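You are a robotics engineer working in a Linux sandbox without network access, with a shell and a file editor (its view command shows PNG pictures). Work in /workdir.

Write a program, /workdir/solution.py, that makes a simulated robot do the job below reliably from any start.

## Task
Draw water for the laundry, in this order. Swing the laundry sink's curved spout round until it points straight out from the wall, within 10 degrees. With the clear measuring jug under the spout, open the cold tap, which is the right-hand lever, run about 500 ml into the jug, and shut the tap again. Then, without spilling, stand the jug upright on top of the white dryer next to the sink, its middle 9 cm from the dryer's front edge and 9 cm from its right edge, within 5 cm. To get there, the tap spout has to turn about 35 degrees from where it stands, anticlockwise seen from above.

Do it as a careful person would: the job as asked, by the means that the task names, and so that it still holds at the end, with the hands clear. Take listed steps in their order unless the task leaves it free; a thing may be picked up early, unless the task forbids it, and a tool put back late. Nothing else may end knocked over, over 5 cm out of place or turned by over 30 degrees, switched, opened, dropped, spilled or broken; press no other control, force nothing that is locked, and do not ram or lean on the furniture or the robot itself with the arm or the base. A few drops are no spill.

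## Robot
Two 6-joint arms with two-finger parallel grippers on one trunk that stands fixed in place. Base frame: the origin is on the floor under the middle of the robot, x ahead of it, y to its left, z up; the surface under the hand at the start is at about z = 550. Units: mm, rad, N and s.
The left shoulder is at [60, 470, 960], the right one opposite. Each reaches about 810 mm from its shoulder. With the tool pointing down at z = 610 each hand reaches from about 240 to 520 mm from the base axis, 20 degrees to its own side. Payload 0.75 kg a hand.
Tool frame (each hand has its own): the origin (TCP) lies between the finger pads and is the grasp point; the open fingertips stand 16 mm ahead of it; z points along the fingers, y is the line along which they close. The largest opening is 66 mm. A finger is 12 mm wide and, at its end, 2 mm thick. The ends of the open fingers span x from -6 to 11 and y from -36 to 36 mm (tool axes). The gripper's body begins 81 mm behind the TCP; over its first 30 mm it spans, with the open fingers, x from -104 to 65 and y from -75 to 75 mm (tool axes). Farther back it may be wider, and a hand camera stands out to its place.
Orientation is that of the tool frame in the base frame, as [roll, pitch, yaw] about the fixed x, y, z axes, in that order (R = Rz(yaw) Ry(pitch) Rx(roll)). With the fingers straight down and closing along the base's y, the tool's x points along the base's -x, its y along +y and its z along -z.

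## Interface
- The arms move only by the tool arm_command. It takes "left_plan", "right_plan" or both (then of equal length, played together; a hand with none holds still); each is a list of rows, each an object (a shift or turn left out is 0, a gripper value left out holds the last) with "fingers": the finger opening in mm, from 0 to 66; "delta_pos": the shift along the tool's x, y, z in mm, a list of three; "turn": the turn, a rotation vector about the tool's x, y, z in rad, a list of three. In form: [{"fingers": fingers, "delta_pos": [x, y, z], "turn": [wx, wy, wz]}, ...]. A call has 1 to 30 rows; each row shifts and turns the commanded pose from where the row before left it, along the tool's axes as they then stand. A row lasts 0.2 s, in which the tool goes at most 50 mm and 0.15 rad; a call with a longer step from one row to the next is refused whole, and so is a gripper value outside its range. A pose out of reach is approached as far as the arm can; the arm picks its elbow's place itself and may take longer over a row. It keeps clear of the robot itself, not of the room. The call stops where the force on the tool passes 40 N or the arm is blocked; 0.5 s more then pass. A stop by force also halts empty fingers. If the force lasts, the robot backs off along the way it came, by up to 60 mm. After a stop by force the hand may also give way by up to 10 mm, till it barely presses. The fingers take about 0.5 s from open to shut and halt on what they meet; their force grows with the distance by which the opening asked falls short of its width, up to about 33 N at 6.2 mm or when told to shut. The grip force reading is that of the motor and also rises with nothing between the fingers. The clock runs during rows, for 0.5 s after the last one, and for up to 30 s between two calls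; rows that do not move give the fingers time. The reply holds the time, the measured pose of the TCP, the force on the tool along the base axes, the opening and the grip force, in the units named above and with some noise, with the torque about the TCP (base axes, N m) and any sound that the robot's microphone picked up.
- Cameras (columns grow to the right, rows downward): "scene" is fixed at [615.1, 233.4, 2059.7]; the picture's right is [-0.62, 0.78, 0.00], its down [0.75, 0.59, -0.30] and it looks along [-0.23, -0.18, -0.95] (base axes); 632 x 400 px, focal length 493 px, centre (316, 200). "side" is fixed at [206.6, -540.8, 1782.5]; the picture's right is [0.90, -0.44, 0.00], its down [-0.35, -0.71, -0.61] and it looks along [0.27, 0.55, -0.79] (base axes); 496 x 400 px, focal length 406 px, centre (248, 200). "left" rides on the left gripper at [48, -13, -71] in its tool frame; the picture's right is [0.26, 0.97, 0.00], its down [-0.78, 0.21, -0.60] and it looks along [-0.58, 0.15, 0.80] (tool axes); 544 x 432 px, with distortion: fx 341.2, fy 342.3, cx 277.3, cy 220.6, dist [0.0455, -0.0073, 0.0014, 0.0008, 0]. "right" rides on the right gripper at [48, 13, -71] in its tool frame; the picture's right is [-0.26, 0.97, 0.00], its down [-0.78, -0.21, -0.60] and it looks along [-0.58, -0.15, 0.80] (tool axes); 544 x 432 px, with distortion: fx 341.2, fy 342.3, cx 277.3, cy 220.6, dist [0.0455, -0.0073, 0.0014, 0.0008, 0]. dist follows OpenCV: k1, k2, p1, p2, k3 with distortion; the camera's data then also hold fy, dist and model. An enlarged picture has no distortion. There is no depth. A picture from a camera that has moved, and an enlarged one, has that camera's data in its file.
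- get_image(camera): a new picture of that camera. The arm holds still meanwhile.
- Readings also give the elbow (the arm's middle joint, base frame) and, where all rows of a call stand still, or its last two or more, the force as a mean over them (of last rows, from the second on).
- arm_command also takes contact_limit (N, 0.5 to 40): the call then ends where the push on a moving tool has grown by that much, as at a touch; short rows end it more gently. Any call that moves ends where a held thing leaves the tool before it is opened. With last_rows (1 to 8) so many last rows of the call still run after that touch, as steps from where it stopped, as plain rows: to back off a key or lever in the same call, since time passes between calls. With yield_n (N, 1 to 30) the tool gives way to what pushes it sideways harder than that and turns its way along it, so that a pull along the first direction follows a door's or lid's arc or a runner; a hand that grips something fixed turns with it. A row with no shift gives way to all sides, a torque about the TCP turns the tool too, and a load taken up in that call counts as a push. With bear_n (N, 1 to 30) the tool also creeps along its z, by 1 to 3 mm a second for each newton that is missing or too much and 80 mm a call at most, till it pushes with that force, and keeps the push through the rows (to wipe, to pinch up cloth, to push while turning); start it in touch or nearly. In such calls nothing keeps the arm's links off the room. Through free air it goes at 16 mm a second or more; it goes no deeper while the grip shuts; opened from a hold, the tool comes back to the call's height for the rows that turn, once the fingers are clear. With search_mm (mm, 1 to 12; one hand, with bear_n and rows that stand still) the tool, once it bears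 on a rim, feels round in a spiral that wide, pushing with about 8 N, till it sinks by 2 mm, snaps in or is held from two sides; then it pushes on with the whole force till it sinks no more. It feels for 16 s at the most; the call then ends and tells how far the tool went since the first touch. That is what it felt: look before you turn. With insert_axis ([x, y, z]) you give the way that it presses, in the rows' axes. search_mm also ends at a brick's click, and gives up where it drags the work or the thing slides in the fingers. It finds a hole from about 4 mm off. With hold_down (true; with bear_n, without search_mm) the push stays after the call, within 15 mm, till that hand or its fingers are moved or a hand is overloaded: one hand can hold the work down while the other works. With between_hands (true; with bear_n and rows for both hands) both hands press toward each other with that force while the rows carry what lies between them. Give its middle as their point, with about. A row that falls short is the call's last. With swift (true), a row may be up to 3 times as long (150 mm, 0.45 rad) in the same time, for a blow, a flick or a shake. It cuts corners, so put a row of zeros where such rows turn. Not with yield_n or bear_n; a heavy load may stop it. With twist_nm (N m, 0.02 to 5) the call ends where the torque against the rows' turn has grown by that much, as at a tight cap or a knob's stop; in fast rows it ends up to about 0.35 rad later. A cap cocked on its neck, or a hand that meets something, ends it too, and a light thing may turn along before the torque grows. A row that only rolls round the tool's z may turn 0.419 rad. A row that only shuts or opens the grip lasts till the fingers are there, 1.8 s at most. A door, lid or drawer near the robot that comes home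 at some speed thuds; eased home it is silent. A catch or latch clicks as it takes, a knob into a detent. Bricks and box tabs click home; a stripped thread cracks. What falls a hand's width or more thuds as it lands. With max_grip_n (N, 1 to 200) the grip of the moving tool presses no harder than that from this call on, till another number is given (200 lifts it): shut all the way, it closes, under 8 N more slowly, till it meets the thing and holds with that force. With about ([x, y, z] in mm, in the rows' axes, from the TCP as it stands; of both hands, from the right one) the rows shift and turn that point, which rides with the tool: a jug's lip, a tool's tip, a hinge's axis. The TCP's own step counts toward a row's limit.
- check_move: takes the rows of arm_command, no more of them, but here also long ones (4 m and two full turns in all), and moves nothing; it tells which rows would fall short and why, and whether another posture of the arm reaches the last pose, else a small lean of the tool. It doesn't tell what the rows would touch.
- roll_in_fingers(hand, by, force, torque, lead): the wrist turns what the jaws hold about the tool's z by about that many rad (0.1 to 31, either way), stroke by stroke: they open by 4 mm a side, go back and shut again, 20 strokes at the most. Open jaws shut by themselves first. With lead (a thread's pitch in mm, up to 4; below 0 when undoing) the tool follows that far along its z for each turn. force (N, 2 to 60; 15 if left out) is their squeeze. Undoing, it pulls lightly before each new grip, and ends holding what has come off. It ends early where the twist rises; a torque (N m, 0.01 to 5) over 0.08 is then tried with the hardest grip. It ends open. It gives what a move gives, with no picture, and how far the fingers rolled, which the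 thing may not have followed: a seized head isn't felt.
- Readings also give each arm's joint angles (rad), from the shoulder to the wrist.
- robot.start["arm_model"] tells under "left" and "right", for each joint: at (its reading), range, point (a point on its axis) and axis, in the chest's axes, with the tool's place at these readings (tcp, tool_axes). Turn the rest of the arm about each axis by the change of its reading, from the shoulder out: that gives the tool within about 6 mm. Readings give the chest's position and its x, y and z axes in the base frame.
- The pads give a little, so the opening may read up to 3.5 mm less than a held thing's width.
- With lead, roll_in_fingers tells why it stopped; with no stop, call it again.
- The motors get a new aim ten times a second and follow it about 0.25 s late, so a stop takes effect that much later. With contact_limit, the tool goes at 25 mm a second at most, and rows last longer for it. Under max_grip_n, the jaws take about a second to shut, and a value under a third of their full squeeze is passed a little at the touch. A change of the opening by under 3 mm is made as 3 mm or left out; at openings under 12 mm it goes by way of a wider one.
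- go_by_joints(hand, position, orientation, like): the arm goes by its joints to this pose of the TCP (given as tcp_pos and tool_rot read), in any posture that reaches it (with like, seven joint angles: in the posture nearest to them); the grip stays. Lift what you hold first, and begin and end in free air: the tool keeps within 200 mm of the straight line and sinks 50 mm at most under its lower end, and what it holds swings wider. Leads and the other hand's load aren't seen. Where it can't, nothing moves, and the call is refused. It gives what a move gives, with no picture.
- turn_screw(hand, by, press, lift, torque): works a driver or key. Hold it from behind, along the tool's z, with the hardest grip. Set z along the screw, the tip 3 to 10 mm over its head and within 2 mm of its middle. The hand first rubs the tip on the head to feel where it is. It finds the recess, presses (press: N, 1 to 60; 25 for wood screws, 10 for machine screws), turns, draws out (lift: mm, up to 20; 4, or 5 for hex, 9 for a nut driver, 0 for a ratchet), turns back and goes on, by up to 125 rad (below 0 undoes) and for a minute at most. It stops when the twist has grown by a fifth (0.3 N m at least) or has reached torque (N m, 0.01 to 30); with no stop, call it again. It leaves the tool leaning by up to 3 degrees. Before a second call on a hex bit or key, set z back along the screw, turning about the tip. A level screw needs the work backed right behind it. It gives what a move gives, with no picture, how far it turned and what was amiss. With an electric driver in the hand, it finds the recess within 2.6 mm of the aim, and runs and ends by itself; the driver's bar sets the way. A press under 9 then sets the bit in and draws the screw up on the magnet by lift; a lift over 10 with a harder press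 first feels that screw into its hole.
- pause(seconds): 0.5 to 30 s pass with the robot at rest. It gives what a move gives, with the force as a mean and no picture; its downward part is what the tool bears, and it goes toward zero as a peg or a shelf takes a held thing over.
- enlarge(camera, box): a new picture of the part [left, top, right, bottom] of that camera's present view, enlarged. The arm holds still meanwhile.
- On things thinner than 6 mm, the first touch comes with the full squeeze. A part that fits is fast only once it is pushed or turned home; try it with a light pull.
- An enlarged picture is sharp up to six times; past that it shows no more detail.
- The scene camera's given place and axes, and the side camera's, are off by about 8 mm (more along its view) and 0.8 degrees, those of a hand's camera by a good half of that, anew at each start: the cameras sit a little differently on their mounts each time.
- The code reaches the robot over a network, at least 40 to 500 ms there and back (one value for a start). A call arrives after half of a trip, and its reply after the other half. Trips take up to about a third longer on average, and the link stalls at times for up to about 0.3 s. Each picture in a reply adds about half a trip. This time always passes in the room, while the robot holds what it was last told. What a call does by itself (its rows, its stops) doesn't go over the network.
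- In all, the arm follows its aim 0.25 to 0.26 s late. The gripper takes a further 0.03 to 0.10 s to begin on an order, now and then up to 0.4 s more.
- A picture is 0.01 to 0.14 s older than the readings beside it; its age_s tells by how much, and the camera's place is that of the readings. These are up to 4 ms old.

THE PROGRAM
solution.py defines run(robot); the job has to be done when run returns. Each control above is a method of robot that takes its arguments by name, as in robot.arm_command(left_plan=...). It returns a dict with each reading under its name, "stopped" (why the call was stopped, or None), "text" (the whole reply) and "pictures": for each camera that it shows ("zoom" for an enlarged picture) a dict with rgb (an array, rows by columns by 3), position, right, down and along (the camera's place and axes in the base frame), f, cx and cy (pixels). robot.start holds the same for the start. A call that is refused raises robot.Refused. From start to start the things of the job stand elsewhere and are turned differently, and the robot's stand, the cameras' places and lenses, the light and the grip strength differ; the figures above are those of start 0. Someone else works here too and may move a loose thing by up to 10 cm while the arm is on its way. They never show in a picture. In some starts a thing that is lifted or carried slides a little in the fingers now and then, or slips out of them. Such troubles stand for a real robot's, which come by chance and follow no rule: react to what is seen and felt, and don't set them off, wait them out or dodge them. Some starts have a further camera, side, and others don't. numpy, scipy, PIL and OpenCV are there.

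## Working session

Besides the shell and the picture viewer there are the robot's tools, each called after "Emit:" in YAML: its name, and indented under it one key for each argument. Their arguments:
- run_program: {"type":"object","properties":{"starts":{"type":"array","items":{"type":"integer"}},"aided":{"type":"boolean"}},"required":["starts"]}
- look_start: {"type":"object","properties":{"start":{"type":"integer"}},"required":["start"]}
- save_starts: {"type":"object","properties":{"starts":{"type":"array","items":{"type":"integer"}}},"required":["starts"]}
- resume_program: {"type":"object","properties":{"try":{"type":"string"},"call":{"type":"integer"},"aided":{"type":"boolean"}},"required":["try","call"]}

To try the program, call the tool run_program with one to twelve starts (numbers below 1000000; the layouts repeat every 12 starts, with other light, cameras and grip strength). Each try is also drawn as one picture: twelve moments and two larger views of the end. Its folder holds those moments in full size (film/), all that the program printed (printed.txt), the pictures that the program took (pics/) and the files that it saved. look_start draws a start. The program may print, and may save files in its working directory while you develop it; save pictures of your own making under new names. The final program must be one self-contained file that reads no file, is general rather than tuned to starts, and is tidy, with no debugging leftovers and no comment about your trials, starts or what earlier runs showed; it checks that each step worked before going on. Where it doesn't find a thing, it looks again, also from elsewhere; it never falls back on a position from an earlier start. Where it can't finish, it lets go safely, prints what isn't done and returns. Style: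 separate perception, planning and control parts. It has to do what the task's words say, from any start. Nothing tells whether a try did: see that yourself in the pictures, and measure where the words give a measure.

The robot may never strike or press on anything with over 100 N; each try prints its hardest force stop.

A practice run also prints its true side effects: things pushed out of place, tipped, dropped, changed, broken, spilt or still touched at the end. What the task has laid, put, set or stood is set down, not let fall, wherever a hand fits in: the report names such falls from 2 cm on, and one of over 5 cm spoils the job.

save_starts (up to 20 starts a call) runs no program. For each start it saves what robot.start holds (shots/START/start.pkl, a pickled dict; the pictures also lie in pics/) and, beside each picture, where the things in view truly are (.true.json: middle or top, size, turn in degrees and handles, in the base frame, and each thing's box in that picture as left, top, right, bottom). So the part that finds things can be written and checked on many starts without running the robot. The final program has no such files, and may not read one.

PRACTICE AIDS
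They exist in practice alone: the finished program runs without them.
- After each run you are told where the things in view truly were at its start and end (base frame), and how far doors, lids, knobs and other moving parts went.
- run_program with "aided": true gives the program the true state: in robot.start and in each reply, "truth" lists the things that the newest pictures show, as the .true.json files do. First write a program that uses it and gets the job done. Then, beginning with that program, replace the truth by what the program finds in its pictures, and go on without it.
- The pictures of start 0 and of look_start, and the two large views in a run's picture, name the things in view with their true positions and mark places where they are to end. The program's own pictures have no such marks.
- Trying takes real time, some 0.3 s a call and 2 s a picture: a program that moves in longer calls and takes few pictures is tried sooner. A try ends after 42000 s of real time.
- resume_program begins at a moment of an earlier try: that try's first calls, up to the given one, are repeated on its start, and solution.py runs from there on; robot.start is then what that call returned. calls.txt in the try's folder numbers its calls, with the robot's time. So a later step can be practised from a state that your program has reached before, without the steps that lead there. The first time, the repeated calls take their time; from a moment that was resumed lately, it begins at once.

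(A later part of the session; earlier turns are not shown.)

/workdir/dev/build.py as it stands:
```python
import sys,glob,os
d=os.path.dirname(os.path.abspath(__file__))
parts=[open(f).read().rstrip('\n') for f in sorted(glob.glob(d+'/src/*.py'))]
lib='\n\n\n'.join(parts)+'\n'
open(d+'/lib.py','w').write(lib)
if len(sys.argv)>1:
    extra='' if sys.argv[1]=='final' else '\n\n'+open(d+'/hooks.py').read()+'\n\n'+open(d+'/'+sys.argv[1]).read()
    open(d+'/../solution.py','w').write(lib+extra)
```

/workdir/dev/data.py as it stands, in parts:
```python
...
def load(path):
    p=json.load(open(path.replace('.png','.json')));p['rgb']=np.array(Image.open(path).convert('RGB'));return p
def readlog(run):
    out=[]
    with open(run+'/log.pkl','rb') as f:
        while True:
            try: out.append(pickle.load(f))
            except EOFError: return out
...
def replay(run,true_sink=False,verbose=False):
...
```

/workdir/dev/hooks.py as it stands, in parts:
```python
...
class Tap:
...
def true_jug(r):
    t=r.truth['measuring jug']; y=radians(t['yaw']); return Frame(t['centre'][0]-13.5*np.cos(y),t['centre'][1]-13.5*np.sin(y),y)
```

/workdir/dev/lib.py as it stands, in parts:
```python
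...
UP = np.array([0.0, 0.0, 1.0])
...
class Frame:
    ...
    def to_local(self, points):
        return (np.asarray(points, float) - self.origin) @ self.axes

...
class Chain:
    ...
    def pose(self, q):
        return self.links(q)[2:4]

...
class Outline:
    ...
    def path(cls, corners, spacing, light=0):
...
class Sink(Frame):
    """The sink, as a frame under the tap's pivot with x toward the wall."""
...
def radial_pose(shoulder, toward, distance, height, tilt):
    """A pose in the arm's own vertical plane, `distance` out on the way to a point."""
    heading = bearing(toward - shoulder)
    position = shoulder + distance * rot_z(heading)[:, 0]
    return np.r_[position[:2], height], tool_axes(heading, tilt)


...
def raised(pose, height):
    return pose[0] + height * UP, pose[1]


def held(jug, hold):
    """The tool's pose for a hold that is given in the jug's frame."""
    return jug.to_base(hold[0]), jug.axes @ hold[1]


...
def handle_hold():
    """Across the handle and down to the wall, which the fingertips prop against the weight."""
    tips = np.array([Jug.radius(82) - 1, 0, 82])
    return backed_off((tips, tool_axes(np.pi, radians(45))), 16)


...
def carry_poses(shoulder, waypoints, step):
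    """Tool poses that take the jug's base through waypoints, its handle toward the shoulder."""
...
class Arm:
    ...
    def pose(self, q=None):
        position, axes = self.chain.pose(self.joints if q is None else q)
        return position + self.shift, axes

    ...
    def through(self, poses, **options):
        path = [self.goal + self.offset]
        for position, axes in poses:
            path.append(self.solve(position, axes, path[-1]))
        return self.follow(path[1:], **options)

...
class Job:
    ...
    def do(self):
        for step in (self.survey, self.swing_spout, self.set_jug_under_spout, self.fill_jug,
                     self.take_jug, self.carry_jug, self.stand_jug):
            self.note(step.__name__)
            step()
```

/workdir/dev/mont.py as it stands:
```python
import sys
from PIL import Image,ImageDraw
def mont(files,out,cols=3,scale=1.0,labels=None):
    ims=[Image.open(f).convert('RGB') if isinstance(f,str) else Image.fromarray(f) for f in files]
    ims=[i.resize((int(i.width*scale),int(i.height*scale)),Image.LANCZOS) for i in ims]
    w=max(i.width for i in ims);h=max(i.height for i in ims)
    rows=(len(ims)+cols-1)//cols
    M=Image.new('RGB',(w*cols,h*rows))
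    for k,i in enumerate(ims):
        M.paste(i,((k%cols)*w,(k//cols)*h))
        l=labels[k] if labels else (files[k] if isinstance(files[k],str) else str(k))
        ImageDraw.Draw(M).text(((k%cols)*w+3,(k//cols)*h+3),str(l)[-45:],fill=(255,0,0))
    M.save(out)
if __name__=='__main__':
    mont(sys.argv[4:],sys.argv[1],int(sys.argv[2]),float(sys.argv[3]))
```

View /workdir/dev/m.png

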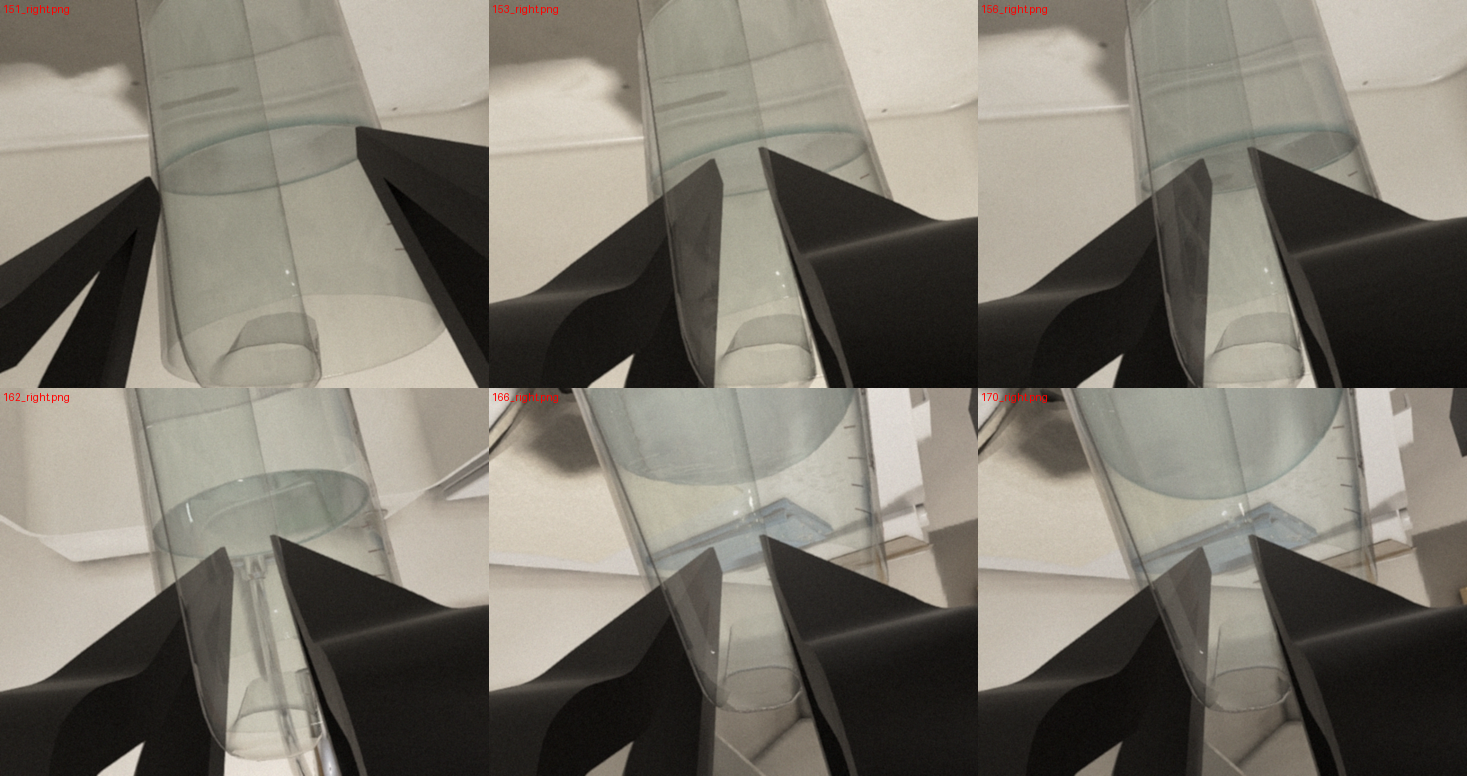

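```bash
cd /workdir; head -30 dev/tilt.txt | cut -c1-250; for r in 007_start8 008_start8 009_start8; do echo == $r; cut -c1-230 runs/$r/printed.txt | tail -32; done; python3 - <<'E'
import sys; sys.path.insert(0,'dev')
from data import *
L=readlog('runs/013_start8')
for n,tag,name,k,r in L:
    if n in (135,143): print([t for t in r.get('truth',[]) if t['name']=='measuring jug'])
E
```

```text
45 68 105
== 007_start8
arc20: t=41.9 p=[ 778.6 -335.3  986.1] err [5.4 0.9 0.6] [ 0.7 -0.5 -0. ] F=[29.5  6.   6.1] T=[0.27, 0.28, -0.07] w=9.8 gf=31.6 q=[11. 45.  0. 56. -2. 13.  2.]
18.8
arc30: t=43.1 p=[ 765.7 -335.1  980.5] err [5.1 1.1 0.9] [ 0.1 -0.6  0.3] F=[26.6  5.6  5.1] T=[0.08, 0.29, 0.0] w=9.8 gf=31.2 q=[11. 43.  0. 62. -4. 10.  4.]
30.3
arc40: t=44.3 p=[ 754.9 -334.8  973. ] err [5.8 1.4 1.4] [-0.1 -0.6  0.4] F=[23.9  6.8  4.8] T=[-0.04, 0.26, -0.04] w=9.8 gf=30.8 q=[11. 41.  0. 67. -8.  6.  8.]
41.4
46.5
48.9
51.2
53.4
55.7
58.1
arc25: t=59.5 p=[ 766.1 -335.1  980.5] err [-0.7  1.1 -2.3] [-0.1  0.7  0.3] F=[-32.4  -5.3   0.8] T=[0.04, -0.22, 0.1] w=9.4 gf=30.9 q=[11. 43.  0. 61. -3. 12.  3.]
31.1
arc10: t=60.9 p=[ 786.1 -335.2  988.2] err [-0.6  1.  -0.9] [0.3 0.6 0.1] F=[-35.4  -5.5   0.1] T=[0.13, -0.12, 0.15] w=9.4 gf=31.0 q=[11. 48.  0. 51. -1. 17.  1.]
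14.0
arc4: t=62.0 p=[ 794.8 -335.3  989.9] err [-0.2  0.9 -0.2] [ 0.8  0.5 -0.2] F=[-36.3  -5.5   0.3] T=[0.33, -0.16, 0.13] w=9.4 gf=30.6 q=[10. 50.  0. 46. -0. 19.  1.]
7.9
arc0: t=63.0 p=[ 800.6 -335.4  990.4] err [0.  0.8 0.1] [ 1.   0.6 -0.2] F=[-38.6  -6.1   0.8] T=[0.33, -0.19, 0.09] w=9.4 gf=30.6 q=[10. 52.  0. 42.  0. 21.  1.]
3.6
arc-3: t=64.0 p=[ 805.8 -335.7  990.5] err [1.  0.5 0.3] [ 1.1  0.6 -0.2] F=[-39.8  -6.3  -0.3] T=[0.33, -0.13, 0.08] w=9.4 gf=30.5 q=[10. 54.  0. 39.  0. 23.  1.]
0.1
STOP stopped in row 1 (right hand): the force on the tool passed its limit at 40 N (the readings are from after the stop); the commanded pose is now the measured one
arc-6: t=65.1 p=[ 807.3 -335.5  990.2] err [-1.6  0.7  0.3] [ 1.5  0.5 -0.5] F=[25.4  3.2  6.7] T=[-0.04, 0.53, 0.08] w=9.0 gf=30.9 q=[10. 54.  0. 38.  0. 23.  1.]
-0.0
STOP stopped in row 1 (right hand): the force on the tool passed its limit at 40 N (the readings are from after the stop); the commanded pose is now the measured one
arc-9: t=66.3 p=[ 808.4 -335.9  990.5] err [-4.7  0.3  1.2] [ 0.8  0.4 -0.1] F=[30.8  4.8  5.8] T=[0.03, 0.55, 0.16] w=8.6 gf=30.8 q=[10. 55.  0. 36.  1. 25.  2.]
-0.0
-0.0
back: t=70.2 p=[ 727.1 -351.5 1010.5] err [  1.5  -0.9 -15.3] [-0.7  1.5 -0.1] F=[23.7  5.2 -0.9] T=[-0.12, 0.33, 0.03] w=39.8 gf=0.0 q=[10. 32.  0. 74. -2. 11.  2.]
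-0.0
via: t=72.4 p=[ 521.5 -381.7 1060.5] err [ 1.5 -1.7  0.5] [-0.2  0.3  0.3] F=[15.6  2.4 -1.3] T=[0.18, -0.26, 0.14] w=39.8 gf=0.0 q=[ 11.  -9.   0. 122. -29.   2.  29.]
== 008_start8
above: t=75.3 p=[ 536.7 -344.2  910.7] err [-3.3  0.8 10.7] [-0.5 -1.7 -0. ] F=[-12.1  -4.6   0.3] T=[0.06, -0.21, 0.09] w=59.7 gf=0.0 q=[ 15.  12.   0. 118. -11.   3.  11.]
pre: t=77.7 p=[ 655.7 -318.7  750.2] err [1.4 1.3 0.2] [ 0.  -0.1  0.1] F=[-12.5  -3.6   8.5] T=[-0.14, 0.27, 0.05] w=59.7 gf=0.1 q=[ 13.  52.   0.  94.  -7. -26.   8.]
at: t=80.1 p=[ 655.4 -318.1  681. ] err [1.1 1.9 1. ] [ 0.3 -0.5 -0.1] F=[-10.1  -2.   11.4] T=[-0.12, 0.41, -0.04] w=59.7 gf=0.4 q=[ 13.  63.   0.  88.  -5. -32.   7.]
    at [615.0, -270.0, 622.0] 180.0 0 [550.0, 695.0]
grip: t=82.4 p=[ 654.8 -314.7  680.4]  F=[-15.1  -3.6  11.8] T=[-0.16, 0.19, -0.01] w=10.9 gf=30.7 q=[ 14.  63.   0.  87.  -6. -32.   6.]
    grip [611.0, -284.0, 623.0] -171.0 0 [550.0, 695.0]
lift: t=84.3 p=[ 640.9 -320.1  681.1] err [-11.6   1.2 -27.4] [-1.3  2.4  0.5] F=[ 13.5   4.8 -24.9] T=[-0.08, -0.59, -0.09] w=10.5 gf=31.1 q=[ 13.  61.   0.  91.  -6. -29.   6.]
    lift [598.0, -290.0, 623.0] -172.0 1 [550.0, 696.0]
STOP stopped in row 4 (right hand): the force on the tool passed its limit at 40 N (the readings are from after the stop); the commanded pose is now the measured one
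up1: t=90.6 p=[ 622.1 -325.6  680.7] err [  36.3    4.4 -149.3] [-2.3  4.9  0.7] F=[-13.7  -4.5   8.2] T=[-0.13, 0.03, 0.18] w=10.5 gf=31.1 q=[ 13.  58.   0.  96.  -6. -29.   6.]
    up1 [579.0, -294.0, 623.0] -173.0 0 [549.0, 696.0]
up2: t=96.4 p=[ 529.1 -311.1 1000.3] err [ -2.6  -4.6 -29.7] [-1.1  2.2 -0.2] F=[  4.6   3.8 -10. ] T=[-0.42, -0.17, -0.28] w=6.2 gf=30.9 q=[  16.    2.    0.  118. -113.   -7.  112.]
    up2 [509.0, -272.0, 924.0] 180.0 19 [822.0, 1025.0]
a35: t=99.1 p=[ 568.8 -185.2 1025.5] err [-4.2 -6.2 -9.5] [-1.2  0.3  0.2] F=[-17.8  -7.5 -10.3] T=[-0.07, -0.33, -0.13] w=6.2 gf=31.1 q=[  28.   14.    0.   97. -164.  -10.  165.]
    c [546.0, -150.0, 947.0] -172.0 21 [844.0, 1049.0]
a50: t=102.5 p=[ 524.1   -9.4 1018.7] err [ -1.1  -6.9 -11.3] [-1.9 -0.1  0.5] F=[-17.7 -15.9  -8.6] T=[-0.12, -0.39, -0.02] w=6.2 gf=31.3 q=[  44.   28.    0.   77. -174.  -17.  175.]
    c [492.0, 18.0, 939.0] -156.0 20 [836.0, 1042.0]
a62: t=104.0 p=[ 502.8   26.5 1012.9] err [  61.5 -101.7   -7.1] [-3.  -1.7 -7.4] F=[-17.1 -19.4  -9.7] T=[0.09, -0.34, -0.04] w=6.2 gf=30.8 q=[  48.   30.    0.   73. -175.  -18.  175.]
    c [471.0, 49.0, 932.0] -151.0 21 [827.0, 1037.0]
a67.3: t=105.8 p=[ 468.2   85.4 1011. ] err [ 73.8 -99.4   1. ] [-2.2 -2.5 -7.4] F=[-14.  -21.9  -5.9] T=[0.01, -0.18, 0.03] w=5.9 gf=30.8 q=[  53.   36.    0.   65. -177.  -20.  176.]
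    c [434.0, 107.0, 930.0] -147.0 21 [826.0, 1034.0]
z865: t=107.5 p=[ 470.2   87.7 1008.1] err [ 76.  -97.1  13.1] [-1.2 -3.  -7.2] F=[2.8 2.7 7.1] T=[-0.9, 0.43, 0.16] w=5.5 gf=30.6 q=[  53.   36.    0.   66. -176.  -18.  176.]
    d [435.0, 112.0, 929.0] -148.0 21 [828.0, 1031.0]
z855: t=108.7 p=[ 473.    86.4 1006.2] err [ 78.8 -98.4  21.2] [-0.5 -3.5 -7.5] F=[4.2 2.5 9.7] T=[-0.86, 0.42, 0.24] w=5.5 gf=30.6 q=[  53.   36.    0.   67. -175.  -16.  175.]
    d [436.0, 113.0, 929.0] -149.0 20 [831.0, 1028.0]
z848: t=109.9 p=[ 475.6   84.9 1004.6] err [ 81.4 -99.9  26.6] [-0.2 -4.1 -7.5] F=[ 2.8 -0.2 11.7] T=[-0.9, 0.41, 0.21] w=5.1 gf=30.7 q=[  53.   36.    0.   67. -175.  -15.  174.]
    d [438.0, 112.0, 929.0] -149.0 19 [832.0, 1027.0]
    rel [454.0, 115.0, 924.0] -156.0 7 [841.0, 1007.0]
off: t=114.5 p=[ 467.    89.3 1019.4] err [ 72.8 -95.5 -28.6] [-2.6 -1.2 -6.9] F=[ 0.1  0.6 -5.3] T=[-0.01, -0.1, -0.02] w=49.9 gf=0.0 q=[  54.   36.    0.   62. -176.  -23.  176.]
    off [451.0, 113.0, 924.0] -157.0 8 [839.0, 1008.0]
== 009_start8
above: t=75.4 p=[ 500.  -331.5  899.5] err [ 0.  -1.5 -0.5] [-0.4 -0.2 -0.4] F=[0.5 2.9 3.8] T=[-0.18, 0.13, 0.01] w=39.8 gf=0.1 q=[ 18.   8.   0. 125. -25.   1.  25.]
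pre: t=79.4 p=[ 520.9 -274.6  695.2] err [-4.6 -3.7 -5.2] [-0.4  1.2 -0.1] F=[-8.7 -6.6  8.8] T=[0.04, 0.3, 0.12] w=49.5 gf=0.0 q=[ 29.  47.   0. 111.  36. -25. -18.]
at: t=82.8 p=[ 559.6 -265.9  652.8] err [-0.9  0.1 -2.2] [-0.   0.1  0.3] F=[-8.4 -3.4 10. ] T=[0.03, 0.34, 0.01] w=49.5 gf=0.1 q=[ 27.  58.   0.  99.  34. -24. -19.]
    at [615.0, -270.0, 622.0] 180.0 0 [550.0, 695.0]
grip: t=84.8 p=[ 560.6 -266.9  653.1]  F=[-10.   -3.2   9.9] T=[0.3, 0.07, -0.07] w=14.4 gf=29.4 q=[ 27.  58.   0.  99.  35. -24. -18.]
    grip [617.0, -272.0, 623.0] -173.0 1 [550.0, 697.0]
lift: t=86.4 p=[ 560.2 -267.8  652.6] err [ -6.8  -3.6 -17.1] [ 0.2  1.3 -1.2] F=[ 10.5   4.6 -13.1] T=[0.41, -0.48, -0.14] w=14.4 gf=29.1 q=[ 27.  58.   0.  99.  36. -23. -18.]
    lift [617.0, -273.0, 623.0] -174.0 0 [550.0, 696.0]
lift: t=87.8 p=[ 555.3 -270.4  653.7] err [-11.7  -6.2 -26. ] [-0.7  2.4 -0.7] F=[ 10.1   4.7 -17.3] T=[0.17, -0.49, -0.12] w=14.4 gf=29.2 q=[ 27.  57.   0. 100.  37. -23. -20.]
    lift [612.0, -274.0, 623.0] -173.0 1 [549.0, 697.0]
lift: t=89.1 p=[ 553.5 -271.5  659.5] err [-13.5  -7.3 -30.2] [-1.3  2.8 -0.3] F=[ 10.7   4.9 -20.5] T=[0.01, -0.36, -0.03] w=14.4 gf=29.6 q=[ 27.  56.   0. 101.  38. -22. -22.]
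    lift [608.0, -275.0, 626.0] -172.0 3 [548.0, 704.0]
lift: t=90.5 p=[ 551.1 -272.6  665.7] err [-15.9  -8.4 -34. ] [-1.5  3.4 -0.2] F=[ 11.    4.6 -22.5] T=[-0.03, -0.24, -0.07] w=14.4 gf=28.7 q=[ 27.  54.   0. 102.  39. -21. -23.]
    lift [604.0, -276.0, 629.0] -172.0 6 [546.0, 711.0]
lift: t=91.9 p=[ 548.1 -273.5  668.4] err [-18.9  -9.3 -41.3] [-1.9  4.2 -0.1] F=[ 11.7   5.2 -25.4] T=[-0.19, 0.05, -0.02] w=14.4 gf=28.9 q=[ 27.  53.   0. 102.  41. -20. -25.]
    lift [600.0, -277.0, 630.0] -172.0 7 [545.0, 715.0]
lift: t=93.3 p=[ 548.5 -273.5  678.6] err [-18.5  -9.3 -41.1] [-1.9  4.2 -0.1] F=[ 11.    4.8 -25.3] T=[-0.17, 0.07, -0.01] w=14.4 gf=29.0 q=[ 27.  52.   0. 103.  43. -19. -27.]
    lift [600.0, -277.0, 639.0] -172.0 8 [555.0, 724.0]
lift: t=94.7 p=[ 549.  -272.5  688.2] err [-18.   -8.3 -41.5] [-1.9  4.2 -0. ] F=[ 11.7   6.5 -25.2] T=[-0.17, 0.1, -0.06] w=14.4 gf=29.0 q=[ 27.  50.   0. 104.  45. -19. -29.]
    lift [600.0, -276.0, 649.0] -172.0 8 [564.0, 734.0]
lift: t=96.0 p=[ 550.2 -272.7  698.8] err [-16.8  -8.5 -40.9] [-1.9  4.1 -0.1] F=[ 12.9   6.1 -24.6] T=[-0.18, 0.08, -0.09] w=14.4 gf=29.2 q=[ 27.  48.   0. 104.  47. -18. -32.]
    lift [601.0, -276.0, 660.0] -172.0 8 [575.0, 745.0]
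    wait [601.0, -276.0, 662.0] -172.0 8 [577.0, 747.0]
shake: t=109.4 p=[ 549.3 -272.5  698. ] err [-17.7  -8.3 -41.7] [-1.9  4.2  0. ] F=[ 11.3   5.5 -25.3] T=[-0.18, 0.08, -0.1] w=14.4 gf=29.2 q=[ 27.  48.   0. 104.  47. -18. -32.]
    shake [600.0, -276.0, 659.0] -172.0 8 [573.0, 744.0]
shake: t=111.6 p=[ 549.1 -272.7  698. ] err [-17.9  -8.5 -41.7] [-2.   4.2  0. ] F=[ 12.2   5.5 -25.7] T=[-0.18, 0.03, -0.05] w=14.4 gf=29.7 q=[ 27.  48.   0. 104.  47. -18. -32.]
    shake [600.0, -276.0, 659.0] -172.0 8 [574.0, 744.0]
shake: t=113.8 p=[ 549.5 -272.5  697.7] err [-17.5  -8.3 -42. ] [-2.   4.2  0. ] F=[ 12.5   6.1 -25.7] T=[-0.17, 0.06, -0.07] w=14.4 gf=29.1 q=[ 27.  48.   0. 104.  47. -18. -32.]
    shake [601.0, -276.0, 658.0] -172.0 8 [573.0, 744.0]
[{'name': 'measuring jug', 'centre': [594.0, -284.0, 646.0], 'size': [173.0, 120.0, 145.0], 'yaw': -157.0, 'tilt': 0, 'foot_top_z': [573.0, 719.0], 'handles': [[520.0, -315.0, 653.0]]}]
[{'name': 'measuring jug', 'centre': [320.0, 163.0, 948.0], 'size': [173.0, 120.0, 145.0], 'yaw': -112.0, 'tilt': 35, 'foot_top_z': [838.0, 1058.0], 'handles': [[297.0, 106.0, 1000.0]]}]
```

```bash
cd /workdir; cat > dev/t15.py <<'E'
import sys; sys.path.insert(0,'/workdir/dev')
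from data import *
run=sys.argv[1]
sink,S,E=replay(run,true_sink=True)
for s in S:
    if s['cam']=='right' and not s['zoom'] and s['n']>int(sys.argv[2]):
        t=s['truth']['measuring jug'];p,R=s['pose']
        c=np.array(t['centre']);h=np.array(t['handles'][0])
        print(s['tag'],s['n'],'tcp',p,'tooltilt %.1f'%np.degrees(np.arccos(-R[2,2])),'y.z %.1f'%np.degrees(R[2,1]),'centre',(c-p)@R,'handle',(h-p)@R,'tilt',t['tilt'],'w',s['read']['right_gripper_width'],s['read']['right_finger_force'])
E
python3 dev/t15.py runs/013_start8 128; python3 - <<'E'
import sys; sys.path.insert(0,'/workdir/dev')
from data import *
L=readlog('runs/013_start8')
for n,tag,name,k,r in L:
    if n in (134,136,137,138,139,141,142,144): print(n,r['text'][:900].replace('\n',' | '),'\n')
E
```

```text
before grip 131 tcp [ 545.7 -303.3  647.9] tooltilt 45.1 y.z 0.2 centre [-14.6  -3.5  51.4] handle [ 36.6  -3.8 -11.4] tilt 0 w 65.9 0.0
handle 133 tcp [ 545.4 -303.5  646.1] tooltilt 45.1 y.z 0.3 centre [-18.7  -2.6  52.9] handle [32.3 -2.2 -9.5] tilt 0 w 14.0 31.4
lifted 135 tcp [ 545.9 -301.8  670.2] tooltilt 46.1 y.z 0.3 centre [-18.1  -2.8  53.7] handle [32.5 -2.  -9. ] tilt 0 w 14.0 30.5
settled 140 tcp [ 419.3 -345.5 1014.9] tooltilt 45.5 y.z 0.4 centre [-5.4 -0.2 61. ] handle [ 33.7   0.4 -10.1] tilt 11 w 14.4 30.9
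settled 143 tcp [ 309.3  138.3 1017.7] tooltilt 45.7 y.z 0.3 centre [31.1 -0.7 67.9] handle [ 36.8  -1.1 -12.4] tilt 35 w 14.8 31.0
rest 146 tcp [ 306.   137.9 1014.4] tooltilt 45.3 y.z 0.4 centre [30.4 -0.3 68. ] handle [ 36.3  -1.2 -13.3] tilt 35 w 14.8 30.9
released 150 tcp [ 230.1  -63.9 1144.8] tooltilt 3.8 y.z -0.2 centre [-216.3   12.8  209. ] handle [-136.8   27.   206.1] tilt 0 w 65.9 0.0
134 clock: 125.6 | left_tcp_pos: [325.5, 487.4, 1193.0] | left_tool_rot: [3.124, 0.003, 3.131] | left_wrist_force: [8.2, 0.1, 3.9] | left_ft_torque: [0.05, -0.16, 0.03] | left_gripper_width: 65.9 | left_finger_force: 0.1 | left_joint angles: [-0.052, -0.216, 0.0, 1.351, -0.019, 2.005, -0.072] | left_elbow: [53.9, 470.2, 1266.0] | right_tcp_pos: [542.2, -295.8, 667.7] | right_tool_rot: [3.103, 0.797, -2.768] | right_wrist_force: [10.7, 2.5, -26.1] | right_ft_torque: [-0.01, 0.03, 0.08] | right_gripper_width: 14.0 | right_finger_force: 30.5 | right_joint angles: [0.316, 0.929, 0.0, 1.894, -0.173, -0.482, 0.112] | right_elbow: [321.8, -383.9, 1092.0] | right joints allow a turn about the tool's z of: [2.967, -3.142] | chest position: [0.0, -0.2, 960.0] | chest axes: [[1.0, 0.0, -0.0001], [0.0, 1.0, 0.0001], [0.0001, -0.0001, 1.0]] | stops so far: 2, the hardest at 40 N 

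136 clock: 126.8 | left_tcp_pos: [325.4, 487.5, 1193.0] | left_tool_rot: [3.124, 0.003, 3.131] | left_wrist_force: [7.7, -0.2, 3.6] | left_ft_torque: [0.04, -0.19, 0.0] | left_gripper_width: 65.9 | left_finger_force: 0.0 | left_joint angles: [-0.052, -0.216, 0.0, 1.351, -0.019, 2.005, -0.072] | left_elbow: [53.9, 470.2, 1266.0] | right_tcp_pos: [541.7, -293.5, 679.7] | right_tool_rot: [3.108, 0.803, -2.817] | right_wrist_force: [10.1, 2.8, -24.2] | right_ft_torque: [-0.05, 0.07, 0.09] | right_gripper_width: 14.0 | right_finger_force: 30.6 | right_joint angles: [0.344, 0.894, 0.0, 1.915, -0.04, -0.468, 0.049] | right_elbow: [315.0, -378.9, 1102.0] | right joints allow a turn about the tool's z of: [2.967, -2.967] | chest position: [0.0, -0.2, 960.0] | chest axes: [[1.0, 0.0, -0.0001], [0.0, 1.0, 0.0001], [0.0001, -0.0001, 1.0]] | stops so far: 2, the hardest at 40 N 

137 clock: 133.5 | left_tcp_pos: [324.7, 487.8, 1193.2] | left_tool_rot: [3.124, 0.003, 3.133] | left_wrist_force: [6.2, -0.1, 2.0] | left_ft_torque: [0.02, -0.15, 0.05] | left_gripper_width: 65.9 | left_finger_force: 0.1 | left_joint angles: [-0.052, -0.22, 0.0, 1.353, -0.019, 2.005, -0.072] | left_elbow: [52.8, 469.8, 1265.9] | right_tcp_pos: [420.2, -340.5, 976.3] | right_tool_rot: [3.129, 0.824, -2.815] | right_wrist_force: [2.6, 1.6, -19.8] | right_ft_torque: [-0.08, 0.01, 0.02] | right_gripper_width: 14.4 | right_finger_force: 30.6 | right_joint angles: [0.347, -0.267, 0.0, 2.374, -0.019, 0.213, 0.031] | right_elbow: [39.9, -476.9, 1265.0] | right joints allow a turn about the tool's z of: [2.967, -3.142] | chest position: [0.0, -0.2, 960.0] | chest axes: [[1.0, 0.0, -0.0001], [0.0, 1.0, 0.0001], [0.0001, -0.0001, 1.0]] | stops so far: 2, the hardest at 40 N 

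138 clock: 135.1 | left_tcp_pos: [324.6, 487.8, 1193.3] | left_tool_rot: [3.124, 0.003, 3.133] | left_wrist_force: [5.7, 0.1, 2.6] | left_ft_torque: [0.02, -0.12, 0.02] | left_gripper_width: 65.9 | left_finger_force: 0.0 | left_joint angles: [-0.054, -0.22, 0.0, 1.353, -0.019, 2.005, -0.072] | left_elbow: [52.8, 469.8, 1265.9] | right_tcp_pos: [420.6, -342.6, 1023.3] | right_tool_rot: [3.131, 0.822, -2.824] | right_wrist_force: [4.3, 2.7, -18.6] | right_ft_torque: [-0.06, 0.0, -0.01] | right_gripper_width: 14.4 | right_finger_force: 30.9 | right_joint angles: [0.344, -0.346, 0.0, 2.267, -0.024, 0.398, 0.038] | right_elbow: [17.0, -485.0, 1262.1] | right joints allow a turn about the tool's z of: [2.967, -3.142] | chest position: [0.0, -0.2, 960.0] | chest axes: [[1.0, 0.0, -0.0001], [0.0, 1.0, 0.0001], [0.0001, -0.0001, 1.0]] | stops so far: 2, the hardest at 40 N 

139 clock: 135.9 | left_tcp_pos: [324.5, 487.8, 1193.3] | left_tool_rot: [3.124, 0.003, 3.133] | left_wrist_force: [4.6, 0.4, 2.8] | left_ft_torque: [0.04, -0.1, 0.02] | left_gripper_width: 65.9 | left_finger_force: 0.0 | left_joint angles: [-0.054, -0.22, 0.0, 1.353, -0.019, 2.005, -0.072] | left_elbow: [52.8, 469.8, 1265.9] | right_tcp_pos: [417.4, -343.4, 1014.5] | right_tool_rot: [3.124, 0.789, -2.84] | right_wrist_force: [-0.9, 0.4, 0.1] | right_ft_torque: [-0.1, 0.01, 0.05] | right_gripper_width: 14.4 | right_finger_force: 30.9 | right_joint angles: [0.349, -0.335, 0.0, 2.274, -0.038, 0.415, 0.068] | right_elbow: [20.0, -485.0, 1262.9] | right joints allow a turn about the tool's z of: [2.967, -3.142] | chest position: [0.0, -0.2, 960.0] | chest axes: [[1.0, 0.0, -0.0001], [0.0, 1.0, 0.0001], [0.0001, -0.0001, 1.0]] | stops so far: 2, the hardest at 40 N 

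141 clock: 142.7 | left_tcp_pos: [324.0, 487.7, 1193.8] | left_tool_rot: [3.124, 0.003, 3.133] | left_wrist_force: [4.7, 0.4, 2.0] | left_ft_torque: [-0.02, -0.05, 0.03] | left_gripper_width: 65.9 | left_finger_force: 0.0 | left_joint angles: [-0.054, -0.222, 0.0, 1.353, -0.019, 2.005, -0.072] | left_elbow: [52.1, 469.9, 1266.0] | right_tcp_pos: [349.7, -47.0, 1014.0] | right_tool_rot: [3.122, 0.791, -2.211] | right_wrist_force: [-9.9, -14.0, -9.6] | right_ft_torque: [-0.04, -0.1, 0.04] | right_gripper_width: 14.4 | right_finger_force: 31.0 | right_joint angles: [0.974, 0.093, 0.0, 1.813, -0.028, 0.445, 0.056] | right_elbow: [108.9, -398.0, 1253.1] | right joints allow a turn about the tool's z of: [2.967, -3.142] | chest position: [0.0, -0.1, 960.0] | chest axes: [[1.0, 0.0, -0.0001], [0.0, 1.0, 0.0], [0.0001, 0.0, 1.0]] | stops so far: 2, the hardest at 40 N 

142 clock: 146.9 | left_tcp_pos: [323.7, 487.7, 1194.0] | left_tool_rot: [3.124, 0.005, 3.133] | left_wrist_force: [4.0, -0.5, 1.5] | left_ft_torque: [-0.01, -0.07, 0.02] | left_gripper_width: 65.9 | left_finger_force: 0.2 | left_joint angles: [-0.054, -0.222, 0.0, 1.353, -0.019, 2.007, -0.072] | left_elbow: [52.1, 469.9, 1266.0] | right_tcp_pos: [308.1, 140.5, 1015.2] | right_tool_rot: [3.128, 0.793, -2.0] | right_wrist_force: [-9.2, -27.4, -12.5] | right_ft_torque: [0.23, 0.0, 0.0] | right_gripper_width: 14.8 | right_finger_force: 31.0 | right_joint angles: [1.192, 0.595, 0.0, 1.04, -0.033, 0.714, 0.059] | right_elbow: [141.0, -268.0, 1175.1] | right joints allow a turn about the tool's z of: [2.967, -3.142] | chest position: [0.0, -0.1, 960.0] | chest axes: [[1.0, 0.0, -0.0001], [0.0, 1.0, 0.0], [0.0001, 0.0, 1.0]] | stops so far: 2, the hardest at 40 N 

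144 clock: 149.6 | left_tcp_pos: [323.6, 487.7, 1194.1] | left_tool_rot: [3.124, 0.005, 3.133] | left_wrist_force: [2.7, -0.1, 1.9] | left_ft_torque: [-0.03, -0.05, 0.02] | left_gripper_width: 65.9 | left_finger_force: 0.1 | left_joint angles: [-0.054, -0.223, 0.0, 1.353, -0.019, 2.007, -0.072] | left_elbow: [52.1, 469.9, 1266.0] | right_tcp_pos: [307.9, 146.3, 1009.4] | right_tool_rot: [3.122, 0.861, -1.995] | right_wrist_force: [4.4, 10.2, 18.2] | right_ft_torque: [-0.57, 0.23, 0.04] | right_gripper_width: 14.8 | right_finger_force: 30.4 | right_joint angles: [1.194, 0.585, 0.0, 1.114, -0.028, 0.585, 0.054] | right_elbow: [138.9, -270.2, 1177.1] | right joints allow a turn about the tool's z of: [2.967, -3.142] | chest position: [-0.3, -0.3, 960.0] | chest axes: [[1.0, 0.0, 0.0002], [0.0, 1.0, 0.0003], [-0.0002, -0.0003, 1.0]] | stops so far: 2, the hardest at 40 N 
```

```bash
cd /workdir; cat >> dev/hooks.py <<'E'
def snapshot(J):
    d=lambda o,skip:{k:v for k,v in o.__dict__.items() if k not in skip}
    def plain(v): return ('F',type(v).__name__,v.origin.copy(),v.yaw) if isinstance(v,Frame) else v
    return _pickle.dumps(dict(job={k:plain(v) for k,v in d(J,('robot','arm','left','eye','left_eye','homes','note','dials')).items() if not isinstance(v,(View,Arm,Eye)) and not hasattr(v,'robot')},
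        homes=[J.homes[J.arm],J.homes[J.left]],arm=d(J.arm,('robot','chain','reply')),left=d(J.left,('robot','chain','reply')),eye=d(J.eye,('robot','arm','view')),left_eye=d(J.left_eye,('robot','arm','view'))))
def restore(J,run,call):
    with open(f'/workdir/runs/{run}/states.pkl','rb') as f:
        while True:
            n,s=_pickle.load(f)
            if n==call: break
    s=_pickle.loads(s)
    for k,v in s['job'].items(): setattr(J,k,globals()[v[1]](v[2][0],v[2][1],v[3],v[2][2]) if isinstance(v,tuple) and len(v)==4 and isinstance(v[0],str) else v)
    for k in('arm','left','eye','left_eye'): getattr(J,k).__dict__.update(s[k])
    J.homes={J.arm:s['homes'][0],J.left:s['homes'][1]}; J.robot.n=call+1
def in_hand(r,A):
    t=r.truth['measuring jug']; p,R=A.pose(); c=(np.array(t['centre'])-p)@R; h=(np.array(t['handles'][0])-p)@R
    return f"tilt {t['tilt']} rel {np.degrees(np.arctan2(c[0]-h[0],c[2]-h[2])):.1f} h={h} foot {t['foot_top_z'][0]} tool {np.degrees(np.arccos(-R[2,2])):.1f}"
def noted(robot):
    r=Tap(robot); J=Job(r); out=open('notes.txt','w')
    def note(*w):
        A=J.arm; r.tag=w[0]; w=list(w); extra=''
        with open('states.pkl','ab') as f: _pickle.dump((r.n-1,snapshot(J)),f)
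        if w[0]=='jug' and J.sink is not None:
            j=w[1]; w[1]=f'{J.sink.to_local(j.origin)[:2]} yaw {np.degrees(j.yaw-J.sink.yaw):.0f}'
            if 'measuring jug' in r.truth and 'tap spout' in r.truth:
                t=true_jug(r); extra=f" true {t.origin[:2]-r.truth['tap spout']['pivot'][:2]} yaw {np.degrees(t.yaw):.0f} tilt {r.truth['measuring jug']['tilt']}"
        elif w[0] in('lifted','carried','settled','rest','handle','lower','lean') and 'measuring jug' in r.truth: extra=' '+in_hand(r,A)
        if w[0] in('lever','water','lead','closed') and 'cold tap' in r.truth: extra=f" true {r.truth['cold tap'].get('now')}"
        s=' '.join(f'{x:.2f}' if isinstance(x,float) else str(x) for x in w)+extra
        if w[0] not in('jug','water','lever','left','dryer','spout','pinch'):
            p=A.pose()[0]; s+=f' | e={p-A.pose(A.goal+A.offset)[0]} F={A.force.round(0)} w={A.width} q={np.degrees(A.read).round(0).astype(int).tolist()}'
        print(f'{max(A.clock,J.left.clock):5.1f} #{r.n-1}',s,file=out,flush=True)
    J.note=note
    return r,J
E
cat > dev/x_full.py <<'E'
def run(robot):
    r,J=noted(robot)
    try: J.do()
    except Failure as e: print('FAILED',e)
E
cat > dev/x_hold.py <<'E'
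def run(robot):
    r,J=noted(robot)
    for step in (J.survey,J.swing_spout,J.set_jug_under_spout,J.fill_jug,J.take_jug):
        J.note(step.__name__); step()
    arm,jug=J.arm,J.jug
    arm.weight = J.JUG_WEIGHT + J.volume * 0.00981
    arm.weight_at = (np.array([0, 0, 45]) - handle_hold()[0]) @ handle_hold()[1]
    arm.through([raised(held(jug, handle_hold()), 3 * i) for i in range(1, 9)])
    J.note('lifted')
    low = jug.origin + 35 * UP
    inner = radial_pose(arm.shoulder, jug.origin, 445, 0, 0)[0]
    high = Sink.RIM + 60
    P=carry_poses(arm.shoulder,[low, inner + 720 * UP, inner + high * UP],12)+carry_poses(arm.shoulder,[inner + high * UP, np.r_[J.spot[:2], high+20]],12)
    for i in range(0,len(P),4):
        arm.through(P[i:i+4]); J.note('carried')
        if r.truth['measuring jug']['tilt']>24: break
E
python3 dev/build.py x_hold.py
```

```text
(no output)
```

Emit:
run_program:
  starts: [8,1,10]
  aided: true

```text
start 8: the program ran to its end; ended at 148 s after 144 calls; force stops 2, the hardest at 40 N; side effects: measuring jug is still touched; picture: runs/014_start8/film.png
truly, at the start (base frame, mm): tap spout middle [733.0, -225.0, 1130.0], turned to -35.0 degrees (shut 0.0, open 60.0); measuring jug middle [615.0, -270.0, 622.0], turned 180.0 degrees; tumble dryer top top [535.0, 410.0, 850.0], turned -90.0 degrees; hand towel middle [552.0, 548.0, 861.0], its own corners [[401.0, 650.0, 853.0], [399.0, 643.0, 859.0], [397.0, 635.0, 864.0], [415.0, 649.0, 870.0]], 26% lying open; tumble dryer program dial middle [236.0, 415.0, 776.0], turned to 0.0 degrees (shut 0.0, open 315.0); tumble dryer water tank middle [318.0, 598.0, 768.0], slid to 0.0 (shut 0.0, open 200.0)
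truly, at the end (base frame, mm): tap spout middle [719.0, -272.0, 1130.0], turned to 1.3 degrees (shut 0.0, open 60.0); measuring jug middle [330.0, 190.0, 1025.0], turned -112.0 degrees; tumble dryer top top [535.0, 410.0, 850.0], turned -90.0 degrees; hand towel middle [552.0, 248.0, 861.0], its own corners [[401.0, 350.0, 853.0], [399.0, 343.0, 859.0], [396.0, 335.0, 864.0], [415.0, 349.0, 870.0]], 26% lying open; tumble dryer program dial middle [236.0, 415.0, 776.0], turned to 0.0 degrees (shut 0.0, open 315.0); hand towel middle [552.0, 548.0, 861.0], its own corners [[401.0, 650.0, 853.0], [399.0, 643.0, 859.0], [397.0, 635.0, 864.0], [415.0, 649.0, 870.0]], 26% lying open; tumble dryer water tank middle [318.0, 598.0, 768.0], slid to 0.0 (shut 0.0, open 200.0)
truly, parts that move: tap spout turns from 0 (shut) to 60 (open) degrees: -35 at the start, -35.3 to 3.6 on the way, 1.3 at the end; tumble dryer program dial turns from 0 (shut) to 315 (open) degrees: 0 at the start, 0 to 0 on the way, 0 at the end; tumble dryer water tank slides from 0 (shut) to 200 (open) mm: 0 at the start, 0 to 0 on the way, 0 at the end; tumble dryer start button slides from 0 (shut) to 2 (open) mm: -0 at the start, -0 to -0 on the way, -0 at the end; hot tap turns from 0 (shut) to 85 (open) degrees: 0 at the start, 0 to 0 on the way, 0 at the end; cold tap turns from 0 (shut) to 85 (open) degrees: 0 at the start, 0 to 37.6 on the way, 3.8 at the end
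STOP 60 lead stopped in row 6 (right hand): the force on the tool passed its limit at 40 N (the readings are from after the stop); the commanded pose is now the measured one
STOP 62 lead stopped in row 1 (right hand): the force on the tool passed its limit at 40 N (the readings are from after the stop); the commanded pose is now the measured one

start 1: the program ran to its end; ended at 179 s after 175 calls; force stops 5, the hardest at 40 N; side effects: measuring jug is still touched; picture: runs/014_start1/film.png
truly, at the start (base frame, mm): tap spout middle [733.0, -175.0, 1130.0], turned to -35.0 degrees (shut 0.0, open 60.0); measuring jug middle [596.0, -230.0, 622.0], turned 1.0 degrees; tumble dryer top top [535.0, 460.0, 850.0], turned -90.0 degrees; tumble dryer program dial middle [236.0, 465.0, 776.0], turned to 0.0 degrees (shut 0.0, open 315.0); hand towel middle [552.0, 598.0, 861.0], its own corners [[401.0, 700.0, 853.0], [399.0, 693.0, 859.0], [397.0, 685.0, 864.0], [415.0, 699.0, 870.0]], 26% lying open; lint roller middle [614.0, 320.0, 1446.0], turned -96.0 degrees
truly, at the end (base frame, mm): tap spout middle [719.0, -221.0, 1130.0], turned to 0.7 degrees (shut 0.0, open 60.0); measuring jug middle [322.0, 233.0, 1005.0], turned -110.0 degrees; tumble dryer top top [535.0, 460.0, 850.0], turned -90.0 degrees; hand towel middle [552.0, 298.0, 861.0], its own corners [[401.0, 400.0, 853.0], [399.0, 393.0, 859.0], [396.0, 385.0, 864.0], [415.0, 399.0, 870.0]], 26% lying open; tumble dryer program dial middle [236.0, 465.0, 776.0], turned to 0.0 degrees (shut 0.0, open 315.0)
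truly, parts that move: tap spout turns from 0 (shut) to 60 (open) degrees: -35 at the start, -35 to 0.7 on the way, 0.7 at the end; tumble dryer program dial turns from 0 (shut) to 315 (open) degrees: 0 at the start, 0 to 0 on the way, 0 at the end; hot tap turns from 0 (shut) to 85 (open) degrees: 0 at the start, 0 to 0 on the way, 0 at the end; cold tap turns from 0 (shut) to 85 (open) degrees: 0 at the start, 0 to 35.4 on the way, 5.3 at the end
STOP 90 lead stopped in row 6 (right hand): the force on the tool passed its limit at 40 N (the readings are from after the stop); the commanded pose is now the measured one
STOP 91 lead stopped in row 2 (right hand): the force on the tool passed its limit at 40 N (the readings are from after the stop); the commanded pose is now the measured one
STOP 92 lead stopped in row 1 (right hand): the force on the tool passed its limit at 40 N (the readings are from after the stop); the commanded pose is now the measured one
STOP 93 lead stopped in row 1 (right hand): the force on the tool passed its limit at 40 N (the readings are from after the stop); the commanded pose is now the measured one
STOP 175 carried stopped in row 4 (right hand): the force on the tool passed its limit at 40 N (the readings are from after the stop); the commanded pose is now the measured one

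start 10: the program ran to its end; ended at 153 s after 152 calls; force stops 1, the hardest at 40 N; side effects: measuring jug is still touched; picture: runs/014_start10/film.png
truly, at the start (base frame, mm): tap spout middle [733.0, -275.0, 1130.0], turned to -35.0 degrees (shut 0.0, open 60.0); measuring jug middle [593.0, -353.0, 622.0], turned -90.0 degrees; tumble dryer top top [535.0, 360.0, 850.0], turned -90.0 degrees; hand towel middle [552.0, 498.0, 861.0], its own corners [[401.0, 600.0, 853.0], [399.0, 593.0, 859.0], [396.0, 585.0, 864.0], [415.0, 599.0, 870.0]], 26% lying open; tumble dryer water tank middle [318.0, 548.0, 768.0], slid to 0.0 (shut 0.0, open 200.0); tumble dryer program dial middle [236.0, 365.0, 776.0], turned to 0.0 degrees (shut 0.0, open 315.0)
truly, at the end (base frame, mm): tap spout middle [719.0, -322.0, 1130.0], turned to 1.2 degrees (shut 0.0, open 60.0); measuring jug middle [315.0, 129.0, 980.0], turned -112.0 degrees; tumble dryer top top [535.0, 360.0, 850.0], turned -90.0 degrees; hand towel middle [552.0, 198.0, 861.0], its own corners [[401.0, 300.0, 853.0], [399.0, 293.0, 859.0], [396.0, 285.0, 864.0], [415.0, 299.0, 870.0]], 26% lying open; hand towel middle [552.0, 498.0, 861.0], its own corners [[401.0, 600.0, 853.0], [399.0, 593.0, 859.0], [396.0, 585.0, 864.0], [415.0, 599.0, 870.0]], 26% lying open; tumble dryer water tank middle [318.0, 548.0, 768.0], slid to 0.0 (shut 0.0, open 200.0); tumble dryer program dial middle [236.0, 365.0, 776.0], turned to 0.0 degrees (shut 0.0, open 315.0)
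truly, parts that move: tap spout turns from 0 (shut) to 60 (open) degrees: -35 at the start, -36.1 to 1.2 on the way, 1.2 at the end; tumble dryer water tank slides from 0 (shut) to 200 (open) mm: 0 at the start, 0 to 0 on the way, 0 at the end; tumble dryer program dial turns from 0 (shut) to 315 (open) degrees: 0 at the start, 0 to 0 on the way, 0 at the end; tumble dryer start button slides from 0 (shut) to 2 (open) mm: -0 at the start, -0 to -0 on the way, -0 at the end; hot tap turns from 0 (shut) to 85 (open) degrees: 0 at the start, 0 to 0 on the way, 0 at the end; cold tap turns from 0 (shut) to 85 (open) degrees: 0 at the start, 0 to 41.1 on the way, 6.1 at the end
STOP 71 lead stopped in row 6 (right hand): the force on the tool passed its limit at 40 N (the readings are from after the stop); the commanded pose is now the measured one
```

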